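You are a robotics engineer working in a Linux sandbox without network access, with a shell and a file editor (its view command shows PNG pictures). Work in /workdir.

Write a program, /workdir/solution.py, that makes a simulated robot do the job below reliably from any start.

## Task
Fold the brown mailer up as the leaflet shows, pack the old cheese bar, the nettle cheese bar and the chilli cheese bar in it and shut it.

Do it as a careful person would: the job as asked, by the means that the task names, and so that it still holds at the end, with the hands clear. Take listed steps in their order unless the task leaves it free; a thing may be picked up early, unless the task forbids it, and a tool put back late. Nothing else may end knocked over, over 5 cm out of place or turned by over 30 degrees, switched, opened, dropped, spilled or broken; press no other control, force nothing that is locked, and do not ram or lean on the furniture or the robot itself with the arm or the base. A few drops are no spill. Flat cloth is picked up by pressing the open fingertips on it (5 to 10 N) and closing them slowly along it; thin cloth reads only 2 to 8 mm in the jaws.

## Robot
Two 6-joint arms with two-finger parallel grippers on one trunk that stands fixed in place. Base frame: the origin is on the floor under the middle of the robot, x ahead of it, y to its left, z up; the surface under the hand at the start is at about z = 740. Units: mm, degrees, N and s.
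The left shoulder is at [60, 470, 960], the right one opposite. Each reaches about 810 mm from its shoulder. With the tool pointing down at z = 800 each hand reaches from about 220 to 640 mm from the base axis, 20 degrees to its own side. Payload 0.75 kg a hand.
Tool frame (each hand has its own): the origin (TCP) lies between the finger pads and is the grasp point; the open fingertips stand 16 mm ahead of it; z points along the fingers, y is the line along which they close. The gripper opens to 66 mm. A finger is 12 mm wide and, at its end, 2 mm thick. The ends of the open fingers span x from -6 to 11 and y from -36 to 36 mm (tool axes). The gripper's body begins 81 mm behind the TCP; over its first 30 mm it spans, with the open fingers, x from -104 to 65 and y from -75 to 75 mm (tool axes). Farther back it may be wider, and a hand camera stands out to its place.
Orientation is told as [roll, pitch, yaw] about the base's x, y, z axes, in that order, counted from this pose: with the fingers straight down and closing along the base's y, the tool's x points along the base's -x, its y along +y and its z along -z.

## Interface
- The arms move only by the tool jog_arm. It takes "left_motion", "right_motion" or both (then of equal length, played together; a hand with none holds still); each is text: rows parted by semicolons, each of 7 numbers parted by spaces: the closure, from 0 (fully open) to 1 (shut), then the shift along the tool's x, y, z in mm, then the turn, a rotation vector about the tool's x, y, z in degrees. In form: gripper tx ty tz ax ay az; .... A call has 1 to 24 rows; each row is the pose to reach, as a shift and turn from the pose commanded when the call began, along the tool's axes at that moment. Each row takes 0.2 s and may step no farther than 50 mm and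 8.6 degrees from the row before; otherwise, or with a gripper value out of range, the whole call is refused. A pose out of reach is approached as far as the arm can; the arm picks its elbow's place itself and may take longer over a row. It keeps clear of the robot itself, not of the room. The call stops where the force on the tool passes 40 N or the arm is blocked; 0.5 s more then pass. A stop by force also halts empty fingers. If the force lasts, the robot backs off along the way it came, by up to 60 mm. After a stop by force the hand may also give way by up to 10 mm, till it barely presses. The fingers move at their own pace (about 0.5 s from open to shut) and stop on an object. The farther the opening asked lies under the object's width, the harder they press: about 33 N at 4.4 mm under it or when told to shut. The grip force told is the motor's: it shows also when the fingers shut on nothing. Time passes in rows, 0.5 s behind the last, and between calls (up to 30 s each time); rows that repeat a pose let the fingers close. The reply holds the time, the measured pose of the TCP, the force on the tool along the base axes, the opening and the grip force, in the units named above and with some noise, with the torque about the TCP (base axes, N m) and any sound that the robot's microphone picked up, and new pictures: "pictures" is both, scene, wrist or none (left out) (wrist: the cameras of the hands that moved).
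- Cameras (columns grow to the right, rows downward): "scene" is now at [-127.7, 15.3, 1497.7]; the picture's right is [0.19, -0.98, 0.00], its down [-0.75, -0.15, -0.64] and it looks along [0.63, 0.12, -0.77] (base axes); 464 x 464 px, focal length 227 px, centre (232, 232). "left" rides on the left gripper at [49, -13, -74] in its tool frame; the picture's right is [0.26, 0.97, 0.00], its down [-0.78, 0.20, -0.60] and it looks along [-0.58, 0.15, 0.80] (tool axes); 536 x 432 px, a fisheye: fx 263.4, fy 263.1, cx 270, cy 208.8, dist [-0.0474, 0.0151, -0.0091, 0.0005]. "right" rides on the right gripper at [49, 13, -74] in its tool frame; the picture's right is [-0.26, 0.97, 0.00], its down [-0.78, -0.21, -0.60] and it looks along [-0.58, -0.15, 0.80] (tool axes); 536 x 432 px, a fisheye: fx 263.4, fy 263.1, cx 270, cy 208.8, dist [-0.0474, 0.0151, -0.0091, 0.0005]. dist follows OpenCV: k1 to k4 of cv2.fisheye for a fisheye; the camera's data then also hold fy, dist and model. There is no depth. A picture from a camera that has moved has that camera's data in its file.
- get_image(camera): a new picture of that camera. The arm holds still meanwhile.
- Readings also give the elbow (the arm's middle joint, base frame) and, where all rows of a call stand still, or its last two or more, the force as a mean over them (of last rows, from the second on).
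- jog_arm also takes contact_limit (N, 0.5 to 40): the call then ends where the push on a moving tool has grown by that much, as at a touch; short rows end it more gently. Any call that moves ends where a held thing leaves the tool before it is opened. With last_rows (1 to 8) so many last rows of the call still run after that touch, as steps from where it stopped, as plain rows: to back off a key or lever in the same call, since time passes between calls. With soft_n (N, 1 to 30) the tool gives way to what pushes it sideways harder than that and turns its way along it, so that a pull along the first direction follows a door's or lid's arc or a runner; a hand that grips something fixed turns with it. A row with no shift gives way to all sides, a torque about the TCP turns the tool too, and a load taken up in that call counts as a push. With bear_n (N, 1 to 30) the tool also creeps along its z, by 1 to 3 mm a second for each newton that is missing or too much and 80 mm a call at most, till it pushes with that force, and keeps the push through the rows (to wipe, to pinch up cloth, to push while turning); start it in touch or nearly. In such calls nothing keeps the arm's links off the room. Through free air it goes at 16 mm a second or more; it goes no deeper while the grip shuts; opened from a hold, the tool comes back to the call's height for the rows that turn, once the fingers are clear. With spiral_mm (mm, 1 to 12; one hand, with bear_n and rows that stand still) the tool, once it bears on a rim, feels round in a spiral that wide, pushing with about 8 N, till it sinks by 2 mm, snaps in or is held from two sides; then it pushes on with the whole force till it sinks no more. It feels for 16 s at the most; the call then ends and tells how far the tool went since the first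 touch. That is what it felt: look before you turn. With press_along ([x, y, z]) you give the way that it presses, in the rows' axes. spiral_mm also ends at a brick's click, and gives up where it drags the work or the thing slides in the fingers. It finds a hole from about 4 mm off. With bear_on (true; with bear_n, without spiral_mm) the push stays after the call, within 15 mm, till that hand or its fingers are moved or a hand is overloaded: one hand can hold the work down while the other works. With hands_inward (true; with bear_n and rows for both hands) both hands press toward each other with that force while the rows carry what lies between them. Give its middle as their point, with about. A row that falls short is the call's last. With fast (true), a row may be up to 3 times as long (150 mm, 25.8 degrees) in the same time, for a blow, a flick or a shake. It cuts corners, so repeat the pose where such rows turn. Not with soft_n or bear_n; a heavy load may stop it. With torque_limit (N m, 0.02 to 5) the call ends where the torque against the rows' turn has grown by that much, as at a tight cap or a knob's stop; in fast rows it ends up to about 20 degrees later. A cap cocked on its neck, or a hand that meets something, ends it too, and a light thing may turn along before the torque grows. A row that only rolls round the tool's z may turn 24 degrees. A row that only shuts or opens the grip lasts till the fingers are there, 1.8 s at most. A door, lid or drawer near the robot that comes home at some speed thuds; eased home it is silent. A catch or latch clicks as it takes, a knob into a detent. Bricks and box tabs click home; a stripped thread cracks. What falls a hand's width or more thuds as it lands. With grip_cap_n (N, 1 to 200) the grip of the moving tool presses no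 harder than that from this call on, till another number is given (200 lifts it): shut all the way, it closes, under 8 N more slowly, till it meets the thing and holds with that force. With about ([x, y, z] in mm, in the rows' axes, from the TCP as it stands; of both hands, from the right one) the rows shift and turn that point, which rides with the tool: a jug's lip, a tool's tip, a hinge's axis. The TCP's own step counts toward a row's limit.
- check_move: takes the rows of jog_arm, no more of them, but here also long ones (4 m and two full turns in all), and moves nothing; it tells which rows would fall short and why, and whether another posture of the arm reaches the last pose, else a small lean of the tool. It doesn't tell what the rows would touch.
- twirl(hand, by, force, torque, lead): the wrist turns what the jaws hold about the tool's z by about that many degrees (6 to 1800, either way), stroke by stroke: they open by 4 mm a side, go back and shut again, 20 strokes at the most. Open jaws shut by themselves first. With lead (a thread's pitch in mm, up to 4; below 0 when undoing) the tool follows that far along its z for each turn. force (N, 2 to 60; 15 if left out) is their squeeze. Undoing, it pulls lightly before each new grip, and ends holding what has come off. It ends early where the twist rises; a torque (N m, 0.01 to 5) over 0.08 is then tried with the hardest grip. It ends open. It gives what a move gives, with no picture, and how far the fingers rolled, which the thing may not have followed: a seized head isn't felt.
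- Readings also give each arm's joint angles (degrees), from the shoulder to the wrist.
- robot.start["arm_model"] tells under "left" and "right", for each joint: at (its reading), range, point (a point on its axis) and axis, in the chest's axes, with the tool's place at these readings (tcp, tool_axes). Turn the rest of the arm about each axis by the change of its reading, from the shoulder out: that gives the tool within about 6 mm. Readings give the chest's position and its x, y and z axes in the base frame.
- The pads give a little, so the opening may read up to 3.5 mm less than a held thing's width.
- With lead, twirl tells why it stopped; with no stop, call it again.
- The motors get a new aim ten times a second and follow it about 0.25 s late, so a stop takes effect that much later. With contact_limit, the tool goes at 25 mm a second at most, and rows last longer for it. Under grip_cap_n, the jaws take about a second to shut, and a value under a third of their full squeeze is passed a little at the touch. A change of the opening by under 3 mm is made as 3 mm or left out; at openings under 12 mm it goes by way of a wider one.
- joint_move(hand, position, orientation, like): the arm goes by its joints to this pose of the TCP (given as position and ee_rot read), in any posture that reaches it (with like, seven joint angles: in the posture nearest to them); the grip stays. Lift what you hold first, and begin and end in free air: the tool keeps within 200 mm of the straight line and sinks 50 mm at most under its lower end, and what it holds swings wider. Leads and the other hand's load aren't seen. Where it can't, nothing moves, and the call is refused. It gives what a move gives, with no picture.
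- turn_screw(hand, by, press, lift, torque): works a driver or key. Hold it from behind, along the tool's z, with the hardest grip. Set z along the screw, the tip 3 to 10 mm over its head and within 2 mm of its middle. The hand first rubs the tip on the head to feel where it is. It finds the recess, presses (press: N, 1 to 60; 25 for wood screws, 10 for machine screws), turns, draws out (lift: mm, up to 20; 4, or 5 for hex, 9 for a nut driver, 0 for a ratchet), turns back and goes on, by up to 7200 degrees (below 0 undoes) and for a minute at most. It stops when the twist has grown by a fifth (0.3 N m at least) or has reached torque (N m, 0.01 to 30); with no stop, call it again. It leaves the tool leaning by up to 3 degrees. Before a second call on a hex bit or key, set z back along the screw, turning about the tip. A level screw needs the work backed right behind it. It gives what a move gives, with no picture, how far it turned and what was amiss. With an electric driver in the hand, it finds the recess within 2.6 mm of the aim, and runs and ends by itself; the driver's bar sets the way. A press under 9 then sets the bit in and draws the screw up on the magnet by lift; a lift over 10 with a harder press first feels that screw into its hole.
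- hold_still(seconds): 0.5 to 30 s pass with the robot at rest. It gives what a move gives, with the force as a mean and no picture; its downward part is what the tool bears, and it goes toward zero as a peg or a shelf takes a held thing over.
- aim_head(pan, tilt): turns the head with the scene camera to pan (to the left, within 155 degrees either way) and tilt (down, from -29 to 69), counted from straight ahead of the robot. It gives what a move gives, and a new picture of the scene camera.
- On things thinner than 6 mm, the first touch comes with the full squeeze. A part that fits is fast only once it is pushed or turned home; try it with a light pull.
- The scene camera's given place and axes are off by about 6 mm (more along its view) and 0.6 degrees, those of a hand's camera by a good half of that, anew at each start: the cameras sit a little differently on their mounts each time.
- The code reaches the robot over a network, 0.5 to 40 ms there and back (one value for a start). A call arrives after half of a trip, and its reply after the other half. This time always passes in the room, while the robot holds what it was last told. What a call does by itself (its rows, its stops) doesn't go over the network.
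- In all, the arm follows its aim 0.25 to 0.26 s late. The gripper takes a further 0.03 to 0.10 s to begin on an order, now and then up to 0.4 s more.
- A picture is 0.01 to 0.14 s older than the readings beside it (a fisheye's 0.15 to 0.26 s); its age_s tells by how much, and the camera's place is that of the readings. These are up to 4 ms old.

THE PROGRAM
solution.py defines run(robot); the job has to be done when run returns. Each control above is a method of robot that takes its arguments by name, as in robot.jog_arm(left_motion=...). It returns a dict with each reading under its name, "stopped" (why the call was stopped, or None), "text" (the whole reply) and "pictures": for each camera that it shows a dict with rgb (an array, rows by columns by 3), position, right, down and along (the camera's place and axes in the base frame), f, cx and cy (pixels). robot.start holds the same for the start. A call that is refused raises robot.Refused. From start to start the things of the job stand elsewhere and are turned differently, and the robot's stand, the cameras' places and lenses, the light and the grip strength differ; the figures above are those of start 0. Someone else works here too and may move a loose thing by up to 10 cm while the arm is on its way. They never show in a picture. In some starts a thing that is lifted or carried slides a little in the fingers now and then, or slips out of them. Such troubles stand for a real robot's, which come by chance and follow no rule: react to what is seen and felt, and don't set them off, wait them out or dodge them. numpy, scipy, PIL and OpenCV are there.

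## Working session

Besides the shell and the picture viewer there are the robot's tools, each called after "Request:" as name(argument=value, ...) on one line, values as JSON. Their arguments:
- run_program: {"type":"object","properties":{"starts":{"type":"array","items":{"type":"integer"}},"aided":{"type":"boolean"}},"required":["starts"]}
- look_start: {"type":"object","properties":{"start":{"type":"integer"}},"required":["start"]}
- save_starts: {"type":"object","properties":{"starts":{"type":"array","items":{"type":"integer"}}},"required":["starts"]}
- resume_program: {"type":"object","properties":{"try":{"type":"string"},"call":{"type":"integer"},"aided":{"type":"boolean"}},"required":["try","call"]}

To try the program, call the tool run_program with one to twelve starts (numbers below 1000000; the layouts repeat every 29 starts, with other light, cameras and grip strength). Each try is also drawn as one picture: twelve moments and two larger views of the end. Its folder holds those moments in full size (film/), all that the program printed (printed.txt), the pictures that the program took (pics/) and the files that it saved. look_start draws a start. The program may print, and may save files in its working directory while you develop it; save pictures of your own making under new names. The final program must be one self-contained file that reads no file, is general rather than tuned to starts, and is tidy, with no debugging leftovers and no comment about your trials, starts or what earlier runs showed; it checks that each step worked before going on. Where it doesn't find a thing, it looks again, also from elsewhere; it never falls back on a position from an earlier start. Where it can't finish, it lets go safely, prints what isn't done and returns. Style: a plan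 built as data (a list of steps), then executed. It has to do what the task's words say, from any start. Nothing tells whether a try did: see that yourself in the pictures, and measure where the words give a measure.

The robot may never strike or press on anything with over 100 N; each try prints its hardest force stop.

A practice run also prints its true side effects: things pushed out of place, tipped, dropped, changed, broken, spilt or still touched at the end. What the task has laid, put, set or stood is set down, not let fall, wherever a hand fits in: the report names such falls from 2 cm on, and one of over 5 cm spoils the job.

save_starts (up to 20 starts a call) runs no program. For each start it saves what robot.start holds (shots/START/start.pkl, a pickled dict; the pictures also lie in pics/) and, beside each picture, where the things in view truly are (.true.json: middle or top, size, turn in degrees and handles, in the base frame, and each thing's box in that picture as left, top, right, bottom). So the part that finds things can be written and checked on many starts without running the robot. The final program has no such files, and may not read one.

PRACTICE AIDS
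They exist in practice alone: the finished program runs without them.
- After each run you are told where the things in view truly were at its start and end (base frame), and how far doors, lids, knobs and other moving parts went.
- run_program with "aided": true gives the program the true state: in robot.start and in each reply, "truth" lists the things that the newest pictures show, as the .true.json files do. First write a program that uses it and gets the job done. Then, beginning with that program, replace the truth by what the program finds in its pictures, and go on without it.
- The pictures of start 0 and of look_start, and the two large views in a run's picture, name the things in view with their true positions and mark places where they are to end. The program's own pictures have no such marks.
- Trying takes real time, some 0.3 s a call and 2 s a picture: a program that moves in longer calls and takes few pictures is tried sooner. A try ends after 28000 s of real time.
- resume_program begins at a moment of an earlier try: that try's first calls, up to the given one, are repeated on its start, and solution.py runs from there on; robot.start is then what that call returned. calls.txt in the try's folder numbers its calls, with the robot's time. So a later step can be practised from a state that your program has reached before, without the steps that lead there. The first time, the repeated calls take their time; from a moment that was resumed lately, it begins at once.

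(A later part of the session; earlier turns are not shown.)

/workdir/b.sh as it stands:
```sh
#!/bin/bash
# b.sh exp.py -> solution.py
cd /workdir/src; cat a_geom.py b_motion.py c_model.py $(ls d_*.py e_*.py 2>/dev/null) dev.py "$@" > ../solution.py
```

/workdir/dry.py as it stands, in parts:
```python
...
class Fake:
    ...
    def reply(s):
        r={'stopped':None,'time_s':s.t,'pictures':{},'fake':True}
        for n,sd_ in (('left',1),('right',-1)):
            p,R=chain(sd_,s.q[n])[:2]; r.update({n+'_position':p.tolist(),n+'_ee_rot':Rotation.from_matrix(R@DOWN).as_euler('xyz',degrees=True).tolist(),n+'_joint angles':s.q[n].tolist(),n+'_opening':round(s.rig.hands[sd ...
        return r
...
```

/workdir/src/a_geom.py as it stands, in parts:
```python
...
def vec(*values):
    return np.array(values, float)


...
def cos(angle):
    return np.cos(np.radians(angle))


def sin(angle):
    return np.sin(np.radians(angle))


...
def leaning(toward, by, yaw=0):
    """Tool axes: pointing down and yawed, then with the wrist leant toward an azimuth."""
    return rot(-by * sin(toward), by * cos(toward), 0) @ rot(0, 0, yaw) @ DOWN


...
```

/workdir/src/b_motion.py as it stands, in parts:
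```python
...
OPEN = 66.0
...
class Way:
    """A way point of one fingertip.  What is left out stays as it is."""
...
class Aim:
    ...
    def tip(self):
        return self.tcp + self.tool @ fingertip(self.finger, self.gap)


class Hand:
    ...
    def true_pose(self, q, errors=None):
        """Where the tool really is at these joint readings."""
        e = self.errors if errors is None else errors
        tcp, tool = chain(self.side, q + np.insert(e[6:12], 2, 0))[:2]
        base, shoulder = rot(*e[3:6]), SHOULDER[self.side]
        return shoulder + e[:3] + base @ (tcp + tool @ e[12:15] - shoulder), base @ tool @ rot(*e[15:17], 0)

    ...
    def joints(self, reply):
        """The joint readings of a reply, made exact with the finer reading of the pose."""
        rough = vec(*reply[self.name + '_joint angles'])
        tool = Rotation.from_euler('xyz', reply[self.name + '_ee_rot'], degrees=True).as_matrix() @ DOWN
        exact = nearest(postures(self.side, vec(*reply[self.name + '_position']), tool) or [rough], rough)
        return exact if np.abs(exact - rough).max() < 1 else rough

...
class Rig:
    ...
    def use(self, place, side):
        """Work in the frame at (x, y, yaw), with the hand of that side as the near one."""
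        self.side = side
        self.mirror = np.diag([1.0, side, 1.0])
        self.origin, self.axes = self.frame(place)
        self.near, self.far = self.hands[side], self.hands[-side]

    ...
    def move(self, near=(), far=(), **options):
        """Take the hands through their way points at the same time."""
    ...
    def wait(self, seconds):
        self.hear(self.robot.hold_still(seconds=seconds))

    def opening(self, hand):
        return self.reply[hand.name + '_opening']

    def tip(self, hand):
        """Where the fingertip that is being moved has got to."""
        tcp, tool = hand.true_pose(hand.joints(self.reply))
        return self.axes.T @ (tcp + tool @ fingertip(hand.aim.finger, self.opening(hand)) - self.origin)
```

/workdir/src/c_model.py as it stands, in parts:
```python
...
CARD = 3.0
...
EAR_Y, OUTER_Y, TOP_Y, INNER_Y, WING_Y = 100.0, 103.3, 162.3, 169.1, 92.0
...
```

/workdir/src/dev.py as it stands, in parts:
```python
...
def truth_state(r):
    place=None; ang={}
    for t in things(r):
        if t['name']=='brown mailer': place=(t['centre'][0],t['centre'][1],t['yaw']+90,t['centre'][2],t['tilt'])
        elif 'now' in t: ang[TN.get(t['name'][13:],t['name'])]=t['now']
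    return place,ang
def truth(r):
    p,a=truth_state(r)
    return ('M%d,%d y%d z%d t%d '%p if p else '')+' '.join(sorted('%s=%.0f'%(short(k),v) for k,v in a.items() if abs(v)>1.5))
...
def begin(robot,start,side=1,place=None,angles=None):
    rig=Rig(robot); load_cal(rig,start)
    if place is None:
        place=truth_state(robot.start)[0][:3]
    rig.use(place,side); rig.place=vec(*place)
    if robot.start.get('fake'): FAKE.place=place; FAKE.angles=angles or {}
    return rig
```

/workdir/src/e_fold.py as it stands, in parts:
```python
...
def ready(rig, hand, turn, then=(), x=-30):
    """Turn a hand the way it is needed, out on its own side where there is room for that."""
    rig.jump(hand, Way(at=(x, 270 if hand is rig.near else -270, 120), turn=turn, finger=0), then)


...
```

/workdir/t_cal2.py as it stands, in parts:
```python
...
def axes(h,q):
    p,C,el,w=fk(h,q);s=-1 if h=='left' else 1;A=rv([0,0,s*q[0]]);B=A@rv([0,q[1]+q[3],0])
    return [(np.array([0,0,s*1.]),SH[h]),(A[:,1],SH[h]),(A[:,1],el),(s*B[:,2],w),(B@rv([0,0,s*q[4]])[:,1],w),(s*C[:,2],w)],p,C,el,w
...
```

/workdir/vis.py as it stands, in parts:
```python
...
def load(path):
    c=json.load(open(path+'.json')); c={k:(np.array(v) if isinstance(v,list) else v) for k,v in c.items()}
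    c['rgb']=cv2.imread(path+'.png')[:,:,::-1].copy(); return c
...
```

Request:
resume_program(try="runs/025_start19", call=31, aided=true)

```text
start 19: the program ran to its end; ended at 89 s after 14 calls; force stops 0; side effects: none; picture: runs/030_start19/film.png
truly, at the start (base frame, mm): brown mailer middle [370.0, 39.0, 741.0], turned -95.0 degrees; old cheese bar middle [411.0, 369.0, 749.0], turned -141.0 degrees; brown mailer inside top [374.0, 39.0, 743.0], turned -95.0 degrees; nettle cheese bar middle [654.0, 180.0, 749.0], turned -92.0 degrees; chilli cheese bar middle [436.0, -393.0, 749.0], turned 121.0 degrees; brown mailer left inner wall middle [387.0, 236.0, 741.0], turned to 0.0 degrees (shut 90.0, open 0.0); brown mailer left wall top middle [384.0, 204.0, 741.0], turned to 0.0 degrees (shut 90.0, open 0.0); brown mailer left outer wall middle [382.0, 172.0, 741.0], turned to -0.0 degrees (shut 90.0, open 0.0); brown mailer left back ear middle [468.0, 157.0, 741.0], turned to 0.0 degrees (shut 90.0, open 0.0); brown mailer left front ear middle [294.0, 172.0, 741.0], turned to -0.0 degrees (shut 90.0, open 0.0); brown mailer right wall top middle [356.0, -126.0, 741.0], turned to 0.0 degrees (shut 90.0, open 0.0); brown mailer right inner wall middle [353.0, -158.0, 741.0], turned to 0.0 degrees (shut 90.0, open 0.0); brown mailer right outer wall middle [359.0, -93.0, 741.0], turned to -0.0 degrees (shut 90.0, open 0.0); brown mailer right front ear middle [272.0, -79.0, 741.0], turned to -0.0 degrees (shut 90.0, open 0.0); brown mailer left lid wing middle [556.0, 137.0, 741.0], turned to 0.0 degrees (shut 90.0, open 0.0); brown mailer right back ear middle [446.0, -94.0, 741.0], turned to 0.0 degrees (shut 90.0, open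 0.0)
truly, at the end (base frame, mm): brown mailer middle [370.0, 10.0, 741.0], turned -95.0 degrees; old cheese bar middle [411.0, 369.0, 749.0], turned -141.0 degrees; brown mailer inside top [374.0, 10.0, 743.0], turned -95.0 degrees; nettle cheese bar middle [654.0, 180.0, 749.0], turned -92.0 degrees; chilli cheese bar middle [436.0, -393.0, 749.0], turned 121.0 degrees; brown mailer front wall middle [282.0, 18.0, 742.0], turned to 0.3 degrees (shut 90.0, open 0.0); brown mailer left front ear middle [294.0, 143.0, 742.0], turned to 1.3 degrees (shut 90.0, open 0.0); brown mailer left outer wall middle [382.0, 143.0, 742.0], turned to 0.3 degrees (shut 90.0, open 0.0); brown mailer back wall middle [437.0, 4.0, 770.0], turned to 75.2 degrees (shut 90.0, open 0.0); brown mailer right front ear middle [272.0, -108.0, 742.0], turned to 0.1 degrees (shut 90.0, open 0.0); brown mailer left wall top middle [384.0, 175.0, 742.0], turned to 0.4 degrees (shut 90.0, open 0.0); brown mailer right inner wall middle [353.0, -187.0, 742.0], turned to -0.0 degrees (shut 90.0, open 0.0); brown mailer left back ear middle [446.0, 130.0, 769.0], turned to 2.6 degrees (shut 90.0, open 0.0); brown mailer right wall top middle [356.0, -155.0, 742.0], turned to -0.1 degrees (shut 90.0, open 0.0); brown mailer right lid wing middle [449.0, -111.0, 855.0], turned to 0.0 degrees (shut 90.0, open 0.0); brown mailer right outer wall middle [359.0, -122.0, 742.0], turned to 0.1 degrees (shut 90.0, open 0.0)
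truly, parts that move: brown mailer left inner wall turns from 90 (shut) to 0 (open) degrees: 0 at the start, 0 to 0.6 on the way, 0.6 at the end; brown mailer left wall top turns from 90 (shut) to 0 (open) degrees: 0 at the start, -0.7 to 0.5 on the way, 0.4 at the end; brown mailer left outer wall turns from 90 (shut) to 0 (open) degrees: -0 at the start, -0 to 1.8 on the way, 0.3 at the end; brown mailer left back ear turns from 90 (shut) to 0 (open) degrees: 0 at the start, 0 to 3.1 on the way, 2.6 at the end; brown mailer left front ear turns from 90 (shut) to 0 (open) degrees: -0 at the start, -0 to 1.5 on the way, 1.3 at the end; brown mailer right wall top turns from 90 (shut) to 0 (open) degrees: 0 at the start, -0.1 to 0 on the way, -0.1 at the end; brown mailer right inner wall turns from 90 (shut) to 0 (open) degrees: 0 at the start, 0 to 0 on the way, -0 at the end; brown mailer right outer wall turns from 90 (shut) to 0 (open) degrees: -0 at the start, -0 to 0.2 on the way, 0.1 at the end
6 2 2.5 18 (1.9 f0.0 op65.6 0N x-60.6 z1.0) (2.0 f0.1 op55.9 7N x-60.5 z1.0) (-4.2 f6.2 op55.8 7N x-60.4 z1.4) (-10.1 f12.0 op55.7 7N x-60.3 z1.4) (-16.4 f0.1 op47.9 0N x-62.3 z1.4)
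M370,9 y-5 z741 t0 Lbe=3 b=76
8 3 2.5 18 (3.1 f0.3 op65.8 0N x-58.5 z0.7) (2.9 f0.3 op64.1 7N x-58.9 z0.2) (-4.3 f0.3 op47.9 1N x-60.8 z0.7)
M370,10 y-5 z741 t0 Lbe=3 b=75
```

```bash
cd /workdir && ls runs/028_start19/film | head -20; python3 - <<'EOF'
import cv2,glob
f=sorted(glob.glob('runs/028_start19/film/*'))
im=cv2.imread(f[-1]); print(f[-1],im.shape)
im=cv2.imread('runs/028_start19/film.png'); print(im.shape)
h=im.shape[0]
cv2.imwrite('tmp/a.png',im[int(h*.58):])
EOF
```

```text
00_61s.png
01_61s.png
02_68s.png
03_68s.png
04_68s.png
05_74s.png
06_74s.png
07_79s.png
08_79s.png
09_79s.png
10_83s.png
11_83s.png
runs/028_start19/film/11_83s.png (400, 640, 3)
(1000, 1280, 3)
```

View /workdir/tmp/a.png

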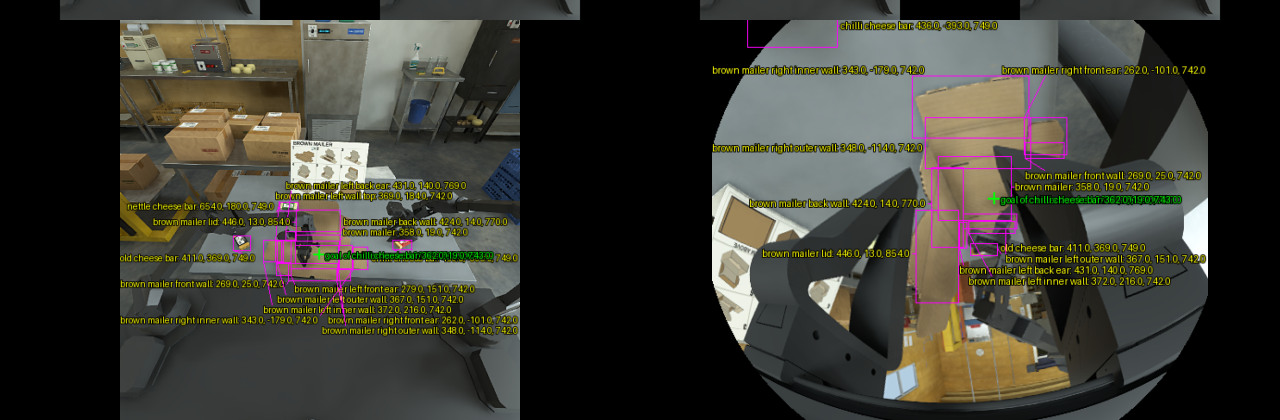

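```bash
cd /workdir && cat > src/x2.py <<'EOF'
def run(robot):
    rig=begin(robot,19)
    toward,yaw,length=180,90,60
    outward = vec(cos(toward), sin(toward), 0)
    finger = -1 if cos(yaw + 90 - toward) > 0 else 1
    def st():
        tcp,tool=rig.near.true_pose(rig.near.joints(rig.reply)); y=rig.axes.T@tool[:,1]; p,a=truth_state(rig.reply)
        return '(%.1f f%.1f op%.1f %.0fN x%.1f z%.1f)'%(np.degrees(np.arcsin(y[2])),a.get('front',-9),rig.opening(rig.near),rig.reply['left_finger_force'],*rig.tip(rig.near)[::2])
    ready(rig,rig.far,leaning(0,0,0))
    for i,(cap,tl,Y,F) in enumerate(((6,2,35,18),(6,2,50,18),(6,2,70,18))):
        spot = vec(-59,Y, CARD) - 2.5 * outward
        if i==0: ready(rig, rig.near, leaning(toward, 2, yaw), [Way(at=spot, turn=leaning(toward, -29, yaw), finger=finger)])
        rig.move([Way(at=spot + (0, 0, 35), turn=leaning(toward, tl, yaw),finger=finger, gap=OPEN, speed=150), Way(at=spot + (0, 0, 7), speed=120),
                  Way(at=spot, speed=20), Way(push=(0, 0, -F), time=0.4)],grip_cap_n=200)
        o=[st()]
        rig.move([Way(gap=length, grip=0), Way(time=0.2)], grip_cap_n=cap,pictures='wrist'); o.append(st())
        for a in (4,10,12,14,16,22,29):
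            rig.move([Way(turn=leaning(toward, -a, yaw))]); o.append(st())
            if rig.opening(rig.near)<53: break
        print(cap,tl,Y,F,*o)
        rig.move([Way(gap=OPEN, time=0.4), Way(time=0.2), Way(push=(0, 0, 0)), Way(by=(0, 0, 25))], grip_cap_n=200,pictures='both')
        p,a=truth_state(rig.reply); rig.use(p[:3],1); print(truth(rig.reply))
        if a['front']>4: break
EOF
./b.sh x2.py
```

```text
(no output)
```

Request:
run_program(starts=[19], aided=true)

```text
start 19: the program ran to its end; ended at 28 s after 19 calls; force stops 0; side effects: none; picture: runs/031_start19/film.png
truly, at the start (base frame, mm): brown mailer middle [370.0, 39.0, 741.0], turned -95.0 degrees; old cheese bar middle [411.0, 369.0, 749.0], turned -141.0 degrees; brown mailer inside top [374.0, 39.0, 743.0], turned -95.0 degrees; nettle cheese bar middle [654.0, 180.0, 749.0], turned -92.0 degrees; chilli cheese bar middle [436.0, -393.0, 749.0], turned 121.0 degrees; brown mailer left inner wall middle [387.0, 236.0, 741.0], turned to 0.0 degrees (shut 90.0, open 0.0); brown mailer left wall top middle [384.0, 204.0, 741.0], turned to 0.0 degrees (shut 90.0, open 0.0); brown mailer left outer wall middle [382.0, 172.0, 741.0], turned to -0.0 degrees (shut 90.0, open 0.0); brown mailer left back ear middle [468.0, 157.0, 741.0], turned to 0.0 degrees (shut 90.0, open 0.0); brown mailer left front ear middle [294.0, 172.0, 741.0], turned to -0.0 degrees (shut 90.0, open 0.0); brown mailer right wall top middle [356.0, -126.0, 741.0], turned to 0.0 degrees (shut 90.0, open 0.0); brown mailer right inner wall middle [353.0, -158.0, 741.0], turned to 0.0 degrees (shut 90.0, open 0.0); brown mailer right outer wall middle [359.0, -93.0, 741.0], turned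 to -0.0 degrees (shut 90.0, open 0.0); brown mailer right front ear middle [272.0, -79.0, 741.0], turned to -0.0 degrees (shut 90.0, open 0.0); brown mailer left lid wing middle [556.0, 137.0, 741.0], turned to 0.0 degrees (shut 90.0, open 0.0); brown mailer right back ear middle [446.0, -94.0, 741.0], turned to 0.0 degrees (shut 90.0, open 0.0)
truly, at the end (base frame, mm): brown mailer middle [366.0, 39.0, 742.0], turned -95.0 degrees; old cheese bar middle [411.0, 369.0, 749.0], turned -141.0 degrees; brown mailer inside top [370.0, 39.0, 743.0], turned -95.0 degrees; nettle cheese bar middle [654.0, 180.0, 749.0], turned -92.0 degrees; chilli cheese bar middle [436.0, -393.0, 749.0], turned 121.0 degrees; brown mailer left front ear middle [290.0, 172.0, 742.0], turned to 0.1 degrees (shut 90.0, open 0.0); brown mailer front wall middle [278.0, 46.0, 742.0], turned to 0.0 degrees (shut 90.0, open 0.0); brown mailer left outer wall middle [377.0, 172.0, 742.0], turned to 0.0 degrees (shut 90.0, open 0.0); brown mailer left wall top middle [380.0, 204.0, 742.0], turned to -0.0 degrees (shut 90.0, open 0.0); brown mailer right inner wall middle [350.0, -159.0, 742.0], turned to -0.0 degrees (shut 90.0, open 0.0); brown mailer left inner wall middle [382.0, 236.0, 742.0], turned to -0.0 degrees (shut 90.0, open 0.0); brown mailer right wall top middle [353.0, -126.0, 742.0], turned to -0.0 degrees (shut 90.0, open 0.0); brown mailer left back ear middle [463.0, 157.0, 742.0], turned to 0.0 degrees (shut 90.0, open 0.0); brown mailer right outer wall middle [355.0, -94.0, 742.0], turned to 0.1 degrees (shut 90.0, open 0.0); brown mailer back wall middle [454.0, 32.0, 742.0], turned to -0.0 degrees (shut 90.0, open 0.0); brown mailer right front ear middle [269.0, -80.0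, 742.0], turned to 0.1 degrees (shut 90.0, open 0.0)
truly, parts that move: brown mailer left inner wall turns from 90 (shut) to 0 (open) degrees: 0 at the start, 0 to 0 on the way, -0 at the end; brown mailer left wall top turns from 90 (shut) to 0 (open) degrees: 0 at the start, 0 to 0 on the way, -0 at the end; brown mailer left outer wall turns from 90 (shut) to 0 (open) degrees: -0 at the start, -0 to -0 on the way, 0 at the end; brown mailer left back ear turns from 90 (shut) to 0 (open) degrees: 0 at the start, 0 to 0 on the way, 0 at the end; brown mailer left front ear turns from 90 (shut) to 0 (open) degrees: -0 at the start, -0 to 0.1 on the way, 0.1 at the end; brown mailer right wall top turns from 90 (shut) to 0 (open) degrees: 0 at the start, 0 to 0 on the way, -0 at the end; brown mailer right inner wall turns from 90 (shut) to 0 (open) degrees: 0 at the start, 0 to 0 on the way, -0 at the end; brown mailer right outer wall turns from 90 (shut) to 0 (open) degrees: -0 at the start, -0 to 0.1 on the way, 0.1 at the end
6 2 35 18 (-2.0 f0.0 op65.8 0N x-60.5 z1.0) (-1.9 f0.0 op56.4 5N x-61.0 z1.0) (4.3 f6.3 op56.4 6N x-60.4 z1.4) (10.3 f11.5 op56.5 5N x-60.3 z1.7) (12.5 f0.0 op37.8 0N x-63.3 z1.5)
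M370,38 y-5 z742 t0 
6 2 50 18 (-2.1 f0.1 op66.0 0N x-56.3 z1.2) (-1.8 f0.1 op60.8 8N x-57.0 z1.2) (3.9 f6.3 op60.6 7N x-57.1 z1.6) (9.9 f12.4 op60.4 7N x-56.9 z1.6) (12.2 f0.1 op43.5 1N x-61.0 z1.7)
M368,38 y-5 z742 t0 
6 2 70 18 (-2.0 f0.1 op66.0 0N x-57.7 z1.4) (-1.8 f0.2 op59.7 4N x-58.5 z1.3) (4.1 f6.2 op59.5 4N x-58.4 z1.4) (10.4 f0.0 op46.3 1N x-61.3 z1.7)
M366,39 y-5 z742 t0
```

```bash
cd /workdir && sed -n '/^def main/,/^def run/p' runs/015_start19/solution.py | head -30; sed -n '/^def main/,/^def run/p' runs/014_start19/solution.py | head -24; sed -n '/def comp/,/^def [a-z]*(/p' runs/014_start19/solution.py | head -50; cat runs/014_start19/calls.txt
```

```text
def main(robot):
    r=Rig(robot,CAL[19]); r.frame(370,39,-5)
    A=fin(1,66); h='left'; P=(-57,50,3); T=lambda t:tilt(180,t,'y')
    r.jump(h,(-57,50,40),T(-2),A)
    r.go(step=5,left=[dict(p=(-57,50,8))],pictures='wrist')
    r.go(step=2,left=[dict(p=P),dict(F=(0,0,-18),n=3)]); r.say('b',h)
    for t in (25,40,40):
        w=66*np.cos(np.radians(hinge(r.last,'front wall')+2))-8
        r.go(left=[dict(g=1,tip=fin(1,w),m=1,n=5),dict(n=3)],opt=dict(grip_cap_n=6)); r.say('c',h)
        r.go(left=[dict(R=T(t),tip=fin(1,r.last['left_opening']),m=1)]); r.say('t%d'%t,h)
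        r.go(left=[dict(g=0,tip=A,m=1,n=2),dict(n=2)]); r.say('o',h)
        r.go(left=[dict(R=T(-2))]); r.say('o',h)
    r.last=robot.hold_still(seconds=10); r.say('wait',h)
    robot.get_image(camera='left')
def main(robot):
    r=Rig(robot,CAL[19]); r.frame(370,39,-5)
    A=(4.5,33,16); h='left'; P=(-57,50,3)
    r.jump(h,(-57,50,40),tilt(180,-2,'y'),A)
    r.go(step=5,left=[dict(p=(-57,50,8),tip=A)],pictures='wrist'); r.say('a',h,A)
    r.go(step=2,left=[dict(p=P,tip=A),dict(F=np.array([0,0,-18]),n=3,tip=A)]); r.say('b',h,A); print(r.last['left_torque'],r.where(h,(4.5,-33,16)))
    r.go(left=[dict(g=1,tip=A),dict(n=6,tip=A)],opt=dict(grip_cap_n=6),pictures='wrist'); r.say('c',h,A); print(r.last['left_finger_force'])
    A=(4.5,r.last['left_opening']/2,16)
    for t in (3,10,20,35,50):
        r.go(left=[dict(p=P,R=tilt(180,t,'y'),tip=A,n=3)]); r.say('t%d'%t,h,A)
    robot.get_image(camera='left')
    r.go(left=[dict(g=0,tip=A),dict(n=3,tip=A)],pictures='both'); r.say('o',h,A)
    r.last=robot.hold_still(seconds=5); r.say('o',h,A)
    def comp(s,p,R,F,tip):
        q=s.joints(p,R); dq=(q-s.q+180)%360-180; s.state=np.clip(s.state+dq/.1,-1,1); s.q=q; s.des=(p,R)
        return fk(s.h,q-sag(s.h,q)+FRIC*s.state+np.degrees(jac(s.h,q,tip)[:3].T@F/KQ))[:2]
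class Rig:
    def __init__(s,robot,cal):
        s.robot=robot; s.last=robot.start; s.arm={h:Arm(h,cal[h]) for h in cal}; s.B=np.eye(3); s.o=np.zeros(3)
    def resume(s):
        for h,a in s.arm.items():
            p,R=a.read(s.last); a.grip=1-s.last[h+'_opening']/66
            s.jump(h,p,R,world=True)
    def frame(s,x,y,yaw): s.B=rv([0,0,yaw]); s.o=np.array([x,y,740.])
    def jump(s,h,p,R,tip=(0,0,0),world=False):
        a=s.arm[h]; p=np.array(p,float)
        if not world: p=s.o+s.B@p; R=s.B@R
        p=p-R@tip; a.q=q=a.joints(p,R); a.state[:]=0; a.F=np.zeros(3); a.des=(p,R); a.cmd=fk(h,q-sag(h,q))[:2]
        s.last=s.robot.joint_move(hand=h,position=[float(x) for x in a.cmd[0]],orientation=[float(x) for x in R2rpy(a.cmd[1])],like=[float(x) for x in q])
    def where(s,h,tip=(0,0,0)):
        p,R=s.arm[h].read(s.last); return s.B.T@(p+R@tip-s.o)
    def go(s,step=10.,pictures=None,opt={},**paths):
        """paths: hand -> list of dict(p,R,tip,g); way points of both hands are passed together"""
        n=max(len(v) for v in paths.values()); rows={h:[] for h in paths}
        for i in range(n):
            seg={}; m=1
            for h,v in paths.items():
                a=s.arm[h]; w=v[min(i,len(v)-1)]; tip=np.array(w.get('tip',(0,0,0)),float); p0,Ra=a.des; p0=p0+Ra@tip
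                Rb=s.B@w['R'] if 'R' in w else Ra
                p1=s.o+s.B@np.array(w['p'],float) if 'p' in w else p0+s.B@np.array(w.get('d',(0,0,0)),float)*(i<len(v))
                seg[h]=(p0,p1,Ra,Rb,tip,a.grip,w.get('g',a.grip),a.F,s.B@w['F'] if 'F' in w else a.F)
                m=max(m,np.linalg.norm(p1-p0)/w.get('step',step),ang(Ra,Rb)/6,w.get('n',1))
            m=int(np.ceil(m-1e-6))
            for h,(p0,p1,Ra,Rb,tip,g0,g1,F0,F1) in seg.items():
                a=s.arm[h]
                for k in range(1,m+1):
                    R=slerp(Ra,Rb,k/m); rows[h].append((g0+(g1-g0)*k/m,*a.comp(p0+(p1-p0)*k/m-R@tip,R,F0+(F1-F0)*k/m,tip)))
                a.grip=g1; a.F=F1
        N=len(next(iter(rows.values())))
        for i in range(0,N,24):
            kw=dict(opt)
            for h in rows:
                a=s.arm[h]; p,R=a.cmd
                kw[h+'_motion']=';'.join('%.3f '%g+' '.join('%.3f'%x for x in np.r_[R.T@(P-p),np.degrees(Rot.from_matrix(R.T@Q).as_rotvec())]) for g,P,Q in rows[h][i:i+24])
                a.cmd=rows[h][min(N,i+24)-1][1:]
            if pictures and i+24>=N: kw['pictures']=pictures
            s.last=s.robot.jog_arm(**kw); LOG.append(({h:(a.cmd,a.des,a.F,a.q,a.state.copy()) for h,a in s.arm.items() if hasattr(a,'cmd')},{k:v for k,v in s.last.items() if k!='pictures'}))
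            if s.last['stopped']: print('STOP',s.last['stopped']); raise RuntimeError('stopped')
        return s.last
    def say(s,tag,h,tip=(0,0,0)):
        a=s.arm[h]; d=s.B.T@(a.des[0]+a.des[1]@tip-s.o)
        print(tag,h[0],'at',s.where(h,tip).round(1),'want',d.round(1),'F',(s.B.T@s.last[h+'_wrist_force']).round(0),'op',s.last[h+'_opening'],'|',truth(s.last),s.last.get('sound',''))
def truth(r):
1 1.7 s joint_move
2 3.6 s jog_arm
3 5.4 s jog_arm
4 12.1 s jog_arm
5 13.7 s jog_arm
6 14.8 s jog_arm
7 16.0 s jog_arm
8 17.6 s jog_arm
9 19.9 s jog_arm
```

```bash
cd /workdir && grep -n -A6 '^def tilt' runs/015_start19/solution.py; grep -n -A2 '^def fin' runs/015_start19/solution.py; cat runs/015_start19/calls.txt | head -8; python3 - <<'EOF'
import pickle,numpy as np
np.set_printoptions(precision=2,suppress=True,linewidth=200)
for r in ('014','015'):
    L=pickle.load(open('runs/%s_start19/log.pkl'%r,'rb'))
    for c,rep in L[:7]:
        print(r,rep['time_s'],rep['left_ee_rot'],rep['left_joint angles'],rep['left_opening'],rep['left_finger_force'],rep['left_torque'])
print(L[3][1]['text'][:1500])
EOF
```

```text
125:def tilt(az,t,down='y',roll=0):
126-    """fingers lean t degrees from straight down toward azimuth az; the named tool axis is the one that points down"""
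127-    z=rv([0,0,az])@[np.sin(np.radians(t)),0,-np.cos(np.radians(t))]; d=rv([0,0,az])@[-np.cos(np.radians(t)),0,-np.sin(np.radians(t))]
128-    x={'x':d,'-x':-d,'y':np.cross(d,z),'-y':-np.cross(d,z)}[down]
129-    return lookR(z,x)@rv([0,0,roll])
130-def main(robot):
131-    r=Rig(robot,CAL[19]); r.frame(370,39,-5)
115:def fin(s,w): return (4.5,s*w/2,16)
116-def grip(s,w,**k): return dict(g=1-w/66,tip=fin(s,w),m=1,**k)
117-def hinge(r,n): return [t['now'] for t in r['truth'] if t['name']=='brown mailer '+n][0]
1 1.7 s joint_move
2 3.6 s jog_arm
3 5.3 s jog_arm
4 17.1 s jog_arm
5 18.6 s jog_arm
6 19.9 s jog_arm
7 21.4 s jog_arm
8 28.4 s jog_arm
014 3.6 [2.4, 0.8, -101.2] [60.0, 34.1, 0.0, 100.4, -3.4, 44.6, -38.9] 66.0 0.1 [0.14, 0.15, 0.08]
014 5.4 [2.4, 1.3, -101.1] [60.1, 35.1, 0.0, 100.5, -3.8, 43.9, -38.4] 66.0 0.1 [0.11, -0.2, 0.01]
014 12.1 [2.2, 1.4, -101.1] [60.3, 35.1, 0.0, 100.6, -3.8, 44.0, -38.2] 57.9 5.3 [0.22, 0.07, -0.04]
014 13.7 [-3.5, 1.3, -101.1] [58.1, 36.7, 0.0, 96.6, 2.1, 50.1, -44.5] 57.1 8.0 [-0.18, -0.87, -0.02]
014 14.8 [-10.5, 0.5, -101.2] [55.5, 38.9, 0.0, 91.9, 8.2, 57.4, -50.6] 57.0 7.8 [-0.12, -0.93, -0.06]
014 16.0 [-20.5, -0.8, -100.9] [51.9, 43.1, 0.0, 84.5, 14.9, 68.4, -56.6] 57.0 7.7 [0.01, -0.89, -0.06]
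014 17.6 [-35.7, -2.1, -100.1] [47.6, 52.1, 0.0, 70.7, 22.3, 86.4, -60.6] 56.9 4.7 [0.05, -0.71, -0.1]
015 3.6 [2.5, 1.0, -100.8] [60.1, 34.2, 0.0, 100.4, -3.7, 44.6, -38.2] 66.0 0.1 [0.14, 0.15, 0.08]
015 5.3 [2.4, 1.1, -100.8] [60.0, 35.1, 0.0, 100.5, -3.7, 43.8, -38.2] 66.0 0.1 [-0.07, -0.61, -0.02]
015 17.1 [2.0, 1.7, -101.2] [59.8, 35.6, 0.0, 99.5, -3.8, 45.0, -38.8] 58.9 7.5 [-0.15, -0.73, 0.08]
015 18.6 [-24.8, -1.6, -100.8] [50.1, 45.6, 0.0, 80.3, 17.3, 73.6, -58.8] 57.9 5.4 [0.01, -0.89, -0.11]
015 19.9 [-24.9, -1.5, -99.9] [50.3, 45.2, 0.0, 80.9, 17.6, 73.4, -58.0] 64.7 0.1 [0.2, -0.25, -0.09]
015 21.4 [1.7, 1.0, -100.8] [59.9, 35.2, 0.0, 100.2, -2.9, 44.3, -39.0] 66.0 0.1 [0.15, -0.32, 0.14]
015 28.4 [2.0, 1.5, -101.3] [59.8, 35.5, 0.0, 99.8, -3.6, 44.7, -39.0] 57.6 6.9 [-0.22, -0.71, -0.01]
time_s: 18.6
left_position: [296.9, 97.8, 770.2]
left_ee_rot: [-24.8, -1.6, -100.8]
left_wrist_force: [-4.7, 7.5, 22.6]
left_torque: [0.01, -0.89, -0.11]
left_opening: 57.9
left_finger_force: 5.4
left_joint angles: [50.1, 45.6, 0.0, 80.3, 17.3, 73.6, -58.8]
left_elbow: [224.1, 274.1, 1127.0]
right_position: [327.0, -130.8, 1054.9]
right_ee_rot: [-0.6, 0.7, 0.3]
right_wrist_force: [-0.2, 0.4, -0.3]
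right_torque: [0.03, -0.06, -0.03]
right_opening: 66.0
right_finger_force: 0.1
right_joint angles: [51.7, 15.1, 0.0, 71.0, 0.2, 94.9, 51.4]
right_elbow: [143.9, -363.9, 1234.1]
left joints allow a turn about the tool's z of: [110.0, -230.0]
chest position: [-0.3, 0.2, 959.9]
chest axes: [[1.0, 0.0, 0.0003], [0.0, 1.0, 0.0], [-0.0003, 0.0, 1.0]]
head pan, tilt: [1.3, 47.4]
```

```bash
cd /workdir && cat > src/x2.py <<'EOF'
def run(robot):
    rig=begin(robot,19)
    toward,yaw,length=180,-90,60
    outward = vec(cos(toward), sin(toward), 0)
    finger = -1 if cos(yaw + 90 - toward) > 0 else 1
    def st():
        tcp,tool=rig.near.true_pose(rig.near.joints(rig.reply)); y=rig.axes.T@tool[:,1]; p,a=truth_state(rig.reply)
        return '(%.1f f%.1f op%.1f %.0fN)'%(np.degrees(np.arcsin(y[2])),a.get('front',-9),rig.opening(rig.near),rig.reply['left_finger_force'])
    ready(rig,rig.far,leaning(0,0,0))
    for i,(cap,tl,Y,F,lat,slow) in enumerate(((6,2,50,18,0,0),(6,2,50,18,7,0),(6,2,50,18,0,1))):
        spot = vec(-59,Y, CARD) - 2.5 * outward
        if i==0: ready(rig, rig.near, leaning(toward, 2, yaw), [Way(at=spot, turn=leaning(toward, -29, yaw), finger=finger)])
        rig.move([Way(at=spot + (0, 0, 35), turn=leaning(toward, tl, yaw),finger=finger, gap=OPEN, speed=150), Way(at=spot + (0, 0, 7), speed=120),
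                  Way(at=spot, speed=20), Way(push=(0, 0, -F), time=0.4)],grip_cap_n=200)
        o=[st()]
        rig.move([Way(gap=length, grip=0,time=1. if slow else .2), Way(time=.6 if slow else 0.2,push=(lat,0,-F))], grip_cap_n=cap); o.append(st())
        for a in (4,8):
            rig.move([Way(turn=leaning(toward, -a, yaw))]); o.append(st())
            for k in range(3):
                if rig.opening(rig.near)<53: break
                rig.wait(.7); o.append(st())
        print(cap,tl,Y,F,lat,*o)
        rig.move([Way(gap=OPEN, time=0.4), Way(time=0.2), Way(push=(0, 0, 0)), Way(by=(0, 0, 25))], grip_cap_n=200,pictures='both')
        p,a=truth_state(rig.reply); rig.use(p[:3],1); print(truth(rig.reply))
EOF
./b.sh x2.py
```

```text
(no output)
```

Request:
run_program(starts=[19], aided=true)

```text
start 19: the program ran to its end; ended at 52 s after 35 calls; force stops 0; side effects: none; picture: runs/032_start19/film.png
truly, at the start (base frame, mm): brown mailer middle [370.0, 39.0, 741.0], turned -95.0 degrees; old cheese bar middle [411.0, 369.0, 749.0], turned -141.0 degrees; brown mailer inside top [374.0, 39.0, 743.0], turned -95.0 degrees; nettle cheese bar middle [654.0, 180.0, 749.0], turned -92.0 degrees; chilli cheese bar middle [436.0, -393.0, 749.0], turned 121.0 degrees; brown mailer left inner wall middle [387.0, 236.0, 741.0], turned to 0.0 degrees (shut 90.0, open 0.0); brown mailer left wall top middle [384.0, 204.0, 741.0], turned to 0.0 degrees (shut 90.0, open 0.0); brown mailer left outer wall middle [382.0, 172.0, 741.0], turned to -0.0 degrees (shut 90.0, open 0.0); brown mailer left back ear middle [468.0, 157.0, 741.0], turned to 0.0 degrees (shut 90.0, open 0.0); brown mailer left front ear middle [294.0, 172.0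, 741.0], turned to -0.0 degrees (shut 90.0, open 0.0); brown mailer right wall top middle [356.0, -126.0, 741.0], turned to 0.0 degrees (shut 90.0, open 0.0); brown mailer right inner wall middle [353.0, -158.0, 741.0], turned to 0.0 degrees (shut 90.0, open 0.0); brown mailer right outer wall middle [359.0, -93.0, 741.0], turned to -0.0 degrees (shut 90.0, open 0.0); brown mailer right front ear middle [272.0, -79.0, 741.0], turned to -0.0 degrees (shut 90.0, open 0.0); brown mailer left lid wing middle [556.0, 137.0, 741.0], turned to 0.0 degrees (shut 90.0, open 0.0); brown mailer right back ear middle [446.0, -94.0, 741.0], turned to 0.0 degrees (shut 90.0, open 0.0)
truly, at the end (base frame, mm): brown mailer middle [376.0, 38.0, 742.0], turned -95.0 degrees; old cheese bar middle [411.0, 369.0, 749.0], turned -141.0 degrees; brown mailer inside top [380.0, 37.0, 743.0], turned -95.0 degrees; nettle cheese bar middle [654.0, 180.0, 749.0], turned -92.0 degrees; chilli cheese bar middle [436.0, -393.0, 749.0], turned 121.0 degrees; brown mailer front wall middle [288.0, 45.0, 742.0], turned to 0.0 degrees (shut 90.0, open 0.0); brown mailer left front ear middle [300.0, 171.0, 742.0], turned to 0.0 degrees (shut 90.0, open 0.0); brown mailer left outer wall middle [387.0, 170.0, 742.0], turned to 0.0 degrees (shut 90.0, open 0.0); brown mailer left wall top middle [390.0, 203.0, 742.0], turned to -0.0 degrees (shut 90.0, open 0.0); brown mailer right inner wall middle [359.0, -160.0, 742.0], turned to -0.0 degrees (shut 90.0, open 0.0); brown mailer right wall top middle [362.0, -128.0, 742.0], turned to -0.0 degrees (shut 90.0, open 0.0); brown mailer right front ear middle [278.0, -81.0, 742.0], turned to 0.0 degrees (shut 90.0, open 0.0); brown mailer left inner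 wall middle [393.0, 235.0, 742.0], turned to -0.0 degrees (shut 90.0, open 0.0); brown mailer back wall middle [464.0, 30.0, 742.0], turned to -0.0 degrees (shut 90.0, open 0.0); brown mailer right outer wall middle [365.0, -95.0, 742.0], turned to 0.1 degrees (shut 90.0, open 0.0); brown mailer left back ear middle [474.0, 156.0, 742.0], turned to 0.0 degrees (shut 90.0, open 0.0)
truly, parts that move: brown mailer left inner wall turns from 90 (shut) to 0 (open) degrees: 0 at the start, 0 to 0 on the way, -0 at the end; brown mailer left wall top turns from 90 (shut) to 0 (open) degrees: 0 at the start, 0 to 0 on the way, -0 at the end; brown mailer left outer wall turns from 90 (shut) to 0 (open) degrees: -0 at the start, -0 to -0 on the way, 0 at the end; brown mailer left back ear turns from 90 (shut) to 0 (open) degrees: 0 at the start, 0 to 0 on the way, 0 at the end; brown mailer left front ear turns from 90 (shut) to 0 (open) degrees: -0 at the start, -0 to -0 on the way, 0 at the end; brown mailer right wall top turns from 90 (shut) to 0 (open) degrees: 0 at the start, 0 to 0 on the way, -0 at the end; brown mailer right inner wall turns from 90 (shut) to 0 (open) degrees: 0 at the start, 0 to 0 on the way, -0 at the end; brown mailer right outer wall turns from 90 (shut) to 0 (open) degrees: -0 at the start, -0 to 0.1 on the way, 0.1 at the end
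6 2 50 18 0 (1.8 f0.0 op65.7 0N) (1.9 f0.0 op55.9 5N) (-4.3 f6.2 op55.8 5N) (-4.5 f6.3 op55.8 4N) (-4.5 f6.4 op55.8 5N) (-4.5 f6.4 op55.8 4N) (-8.2 f9.5 op55.9 5N) (-8.3 f9.5 op55.8 5N) (-8.3 f9.5 op55.8 4N) (-8.3 f9.5 op55.8 4N)
M372,38 y-5 z742 t0 
6 2 50 18 7 (2.0 f0.0 op65.6 0N) (1.8 f0.1 op59.1 6N) (-3.8 f5.0 op58.1 4N) (-4.2 f5.4 op57.9 8N) (-4.2 f5.4 op57.9 8N) (-4.2 f5.4 op57.9 8N) (-7.9 f9.0 op57.8 7N) (-8.1 f9.2 op57.8 8N) (-8.1 f9.2 op57.8 7N) (-8.1 f9.2 op57.8 8N)
M376,38 y-5 z742 t0 
6 2 50 18 0 (2.0 f0.0 op65.6 0N) (1.9 f0.2 op58.5 7N) (-4.2 f6.2 op58.3 7N) (-4.4 f6.5 op58.3 7N) (-4.5 f6.5 op58.3 7N) (-4.5 f6.5 op58.2 7N) (-8.1 f10.2 op58.1 6N) (-8.2 f10.3 op58.1 6N) (-8.2 f10.3 op58.1 6N) (-8.2 f10.3 op58.1 6N)
M376,38 y-5 z742 t0
```

```bash
cd /workdir && cat > src/x2.py <<'EOF'
def run(robot):
    rig=begin(robot,19)
    toward,yaw,length=180,-90,60
    outward = vec(cos(toward), sin(toward), 0)
    finger = -1 if cos(yaw + 90 - toward) > 0 else 1
    def st():
        tcp,tool=rig.near.true_pose(rig.near.joints(rig.reply)); y=rig.axes.T@tool[:,1]; p,a=truth_state(rig.reply)
        return '(%.1f f%.1f op%.1f %.0fN)'%(np.degrees(np.arcsin(y[2])),a.get('front',-9),rig.opening(rig.near),rig.reply['left_finger_force'])
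    ready(rig,rig.far,leaning(0,0,0))
    for i,(cap,tl,Y,F,T,top) in enumerate(((6,2,50,18,.2,7),(6,2,50,18,3,7),(10,2,50,18,.2,7),(10,2,50,18,3,7),(15,2,50,25,.2,7),(8,2.5,50,18,4.6,29))):
        spot = vec(-59,Y, CARD) - 4 * outward
        if i==0: ready(rig, rig.near, leaning(toward, 2, yaw), [Way(at=spot, turn=leaning(toward, -29, yaw), finger=finger)])
        rig.move([Way(at=spot + (0, 0, 15), turn=leaning(toward, tl, yaw),finger=finger, gap=OPEN, speed=150), Way(at=spot + (0, 0, 7), speed=120),
                  Way(at=spot, speed=20), Way(push=(0, 0, -F), time=0.4)],grip_cap_n=200)
        rig.move([Way(gap=length+1, grip=0), Way(time=0.2)], grip_cap_n=cap); o=[st()]
        rig.move([Way(turn=leaning(toward, -top, yaw),time=T)]); o.append(st())
        if top<10:
            rig.move([Way(time=.2)]); o.append(st())
            rig.move([Way(turn=leaning(toward, tl-1, yaw),time=1)]); o.append(st())
        print(cap,tl,Y,F,T,*o)
        rig.move([Way(gap=OPEN, time=0.4), Way(time=0.2), Way(push=(0, 0, 0)), Way(by=(0, 0, 15))], grip_cap_n=200,pictures='wrist')
        p,a=truth_state(rig.reply); rig.use(p[:3],1); print(truth(rig.reply))
EOF
./b.sh x2.py
```

```text
(no output)
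```

Request:
run_program(starts=[19], aided=true)

```text
start 19: the program ran to its end; ended at 61 s after 36 calls; force stops 0; side effects: none; picture: runs/033_start19/film.png
truly, at the start (base frame, mm): brown mailer middle [370.0, 39.0, 741.0], turned -95.0 degrees; old cheese bar middle [411.0, 369.0, 749.0], turned -141.0 degrees; brown mailer inside top [374.0, 39.0, 743.0], turned -95.0 degrees; nettle cheese bar middle [654.0, 180.0, 749.0], turned -92.0 degrees; chilli cheese bar middle [436.0, -393.0, 749.0], turned 121.0 degrees; brown mailer left inner wall middle [387.0, 236.0, 741.0], turned to 0.0 degrees (shut 90.0, open 0.0); brown mailer left wall top middle [384.0, 204.0, 741.0], turned to 0.0 degrees (shut 90.0, open 0.0); brown mailer left outer wall middle [382.0, 172.0, 741.0], turned to -0.0 degrees (shut 90.0, open 0.0); brown mailer left back ear middle [468.0, 157.0, 741.0], turned to 0.0 degrees (shut 90.0, open 0.0); brown mailer left front ear middle [294.0, 172.0, 741.0], turned to -0.0 degrees (shut 90.0, open 0.0); brown mailer right wall top middle [356.0, -126.0, 741.0], turned to 0.0 degrees (shut 90.0, open 0.0); brown mailer right inner wall middle [353.0, -158.0, 741.0], turned to 0.0 degrees (shut 90.0, open 0.0); brown mailer right outer wall middle [359.0, -93.0, 741.0], turned to -0.0 degrees (shut 90.0, open 0.0); brown mailer right front ear middle [272.0, -79.0, 741.0], turned to -0.0 degrees (shut 90.0, open 0.0); brown mailer left lid wing middle [556.0, 137.0, 741.0], turned to 0.0 degrees (shut 90.0, open 0.0); brown mailer right back ear middle [446.0, -94.0, 741.0], turned to 0.0 degrees (shut 90.0, open 0.0)
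truly, at the end (base frame, mm): brown mailer middle [372.0, 38.0, 742.0], turned -95.0 degrees; old cheese bar middle [411.0, 369.0, 749.0], turned -141.0 degrees; brown mailer inside top [376.0, 38.0, 743.0], turned -95.0 degrees; nettle cheese bar middle [654.0, 180.0, 749.0], turned -92.0 degrees; chilli cheese bar middle [436.0, -393.0, 749.0], turned 121.0 degrees; brown mailer front wall middle [284.0, 45.0, 742.0], turned to 0.0 degrees (shut 90.0, open 0.0); brown mailer left front ear middle [296.0, 171.0, 742.0], turned to 0.1 degrees (shut 90.0, open 0.0); brown mailer left outer wall middle [383.0, 171.0, 742.0], turned to 0.0 degrees (shut 90.0, open 0.0); brown mailer left wall top middle [386.0, 203.0, 742.0], turned to -0.0 degrees (shut 90.0, open 0.0); brown mailer right inner wall middle [356.0, -159.0, 742.0], turned to 0.0 degrees (shut 90.0, open 0.0); brown mailer right wall top middle [358.0, -127.0, 742.0], turned to 0.0 degrees (shut 90.0, open 0.0); brown mailer left inner wall middle [389.0, 235.0, 742.0], turned to -0.0 degrees (shut 90.0, open 0.0); brown mailer right front ear middle [275.0, -80.0, 742.0], turned to 0.1 degrees (shut 90.0, open 0.0); brown mailer back wall middle [461.0, 31.0, 741.0], turned to -0.0 degrees (shut 90.0, open 0.0); brown mailer left back ear middle [470.0, 156.0, 742.0], turned to 0.1 degrees (shut 90.0, open 0.0); brown mailer right outer wall middle [361.0, -95.0, 742.0], turned to 0.0 degrees (shut 90.0, open 0.0)
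truly, parts that move: brown mailer left inner wall turns from 90 (shut) to 0 (open) degrees: 0 at the start, 0 to 0 on the way, -0 at the end; brown mailer left wall top turns from 90 (shut) to 0 (open) degrees: 0 at the start, 0 to 0 on the way, -0 at the end; brown mailer left outer wall turns from 90 (shut) to 0 (open) degrees: -0 at the start, -0 to 0.3 on the way, 0 at the end; brown mailer left back ear turns from 90 (shut) to 0 (open) degrees: 0 at the start, 0 to 0.1 on the way, 0.1 at the end; brown mailer left front ear turns from 90 (shut) to 0 (open) degrees: -0 at the start, -0 to 0.1 on the way, 0.1 at the end; brown mailer right wall top turns from 90 (shut) to 0 (open) degrees: 0 at the start, 0 to 0 on the way, 0 at the end; brown mailer right inner wall turns from 90 (shut) to 0 (open) degrees: 0 at the start, 0 to 0 on the way, 0 at the end; brown mailer right outer wall turns from 90 (shut) to 0 (open) degrees: -0 at the start, -0 to 0.1 on the way, 0 at the end
6 2 50 18 0.2 (2.0 f0.0 op58.9 4N) (-7.1 f0.0 op56.8 0N) (-7.2 f0.0 op41.8 2N) (0.5 f0.0 op20.6 0N)
M349,47 y-3 z742 t0 
6 2 50 18 3 (2.0 f0.1 op60.0 6N) (-7.2 f9.3 op59.6 5N) (-7.2 f9.3 op59.6 5N) (0.5 f1.2 op59.8 6N)
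M349,47 y-3 z742 t0 
10 2 50 18 0.2 (1.9 f1.3 op60.9 8N) (-7.3 f10.9 op60.5 8N) (-7.4 f11.0 op60.5 8N) (0.8 f2.3 op59.4 5N)
M350,47 y-3 z742 t0 
10 2 50 18 3 (2.0 f1.5 op61.9 8N) (-7.3 f11.3 op61.4 8N) (-7.4 f11.4 op61.4 8N) (0.8 f2.6 op61.7 9N)
M368,43 y-4 z742 t0 
15 2 50 25 0.2 (1.9 f0.2 op61.9 13N) (-7.0 f9.8 op61.5 15N) (-7.1 f9.8 op61.5 16N) (0.7 f0.8 op56.3 16N)
M371,43 y-5 z742 t0 
8 2.5 50 18 4.6 (1.8 f0.0 op58.3 5N) (-29.9 f0.0 op1.6 0N)
M372,38 y-5 z742 t0
```

```bash
cd /workdir && cat > src/x2.py <<'EOF'
def run(robot):
    rig=begin(robot,19)
    def st(k):
        tcp,tool=rig.near.true_pose(rig.near.joints(rig.reply)); y=rig.axes.T@tool[:,1]; p,a=truth_state(rig.reply)
        return '(%.1f f%.1f op%.1f %.0fN)'%(np.degrees(np.arcsin(y[2])),a.get(k,-9),rig.opening(rig.near),rig.reply[rig.near.name+'_finger_force'])
    ready(rig,rig.far,leaning(0,0,0))
    for i,(side,k,crease,toward,yaw,length,cap,F) in enumerate(((1,'front',(-59,40),180,90,60,15,27),(1,('inner',1),(0,INNER_Y),90,0,58.5,15,27),(-1,('inner',-1),(0,INNER_Y),90,0,58.5,11,22))):
        p,a=truth_state(rig.reply); rig.use(p[:3],side); tl=2
        outward = vec(cos(toward), sin(toward), 0)
        finger = -1 if cos(yaw + 90 - toward) > 0 else 1
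        spot = vec(*crease, CARD) - 4 * outward
        ready(rig, rig.near, leaning(toward, 2, yaw), [Way(at=spot, turn=leaning(toward, -34, yaw), finger=finger)])
        rig.move([Way(at=spot + (0, 0, 55), turn=leaning(toward, tl, yaw),finger=finger, gap=OPEN, speed=150), Way(at=spot + (0, 0, 7), speed=120),
                  Way(at=spot, speed=20), Way(push=(0, 0, -F), time=0.4)],grip_cap_n=200)
        rig.move([Way(gap=length+2, grip=0), Way(time=0.2)], grip_cap_n=cap); o=[st(k)]
        for top in (8,16,24,34):
            rig.move([Way(turn=leaning(toward, -top, yaw),time=.6)]); o.append(st(k))
            if rig.opening(rig.near)<53: break
        print(k,cap,F,*o)
        rig.move([Way(gap=OPEN, time=0.4), Way(time=0.2), Way(push=(0, 0, 0)), Way(by=(0, 0, 25)),Way(by=(0,50,70))], grip_cap_n=200,pictures='both')
        print(truth(rig.reply))
EOF
./b.sh x2.py
```

```text
(no output)
```

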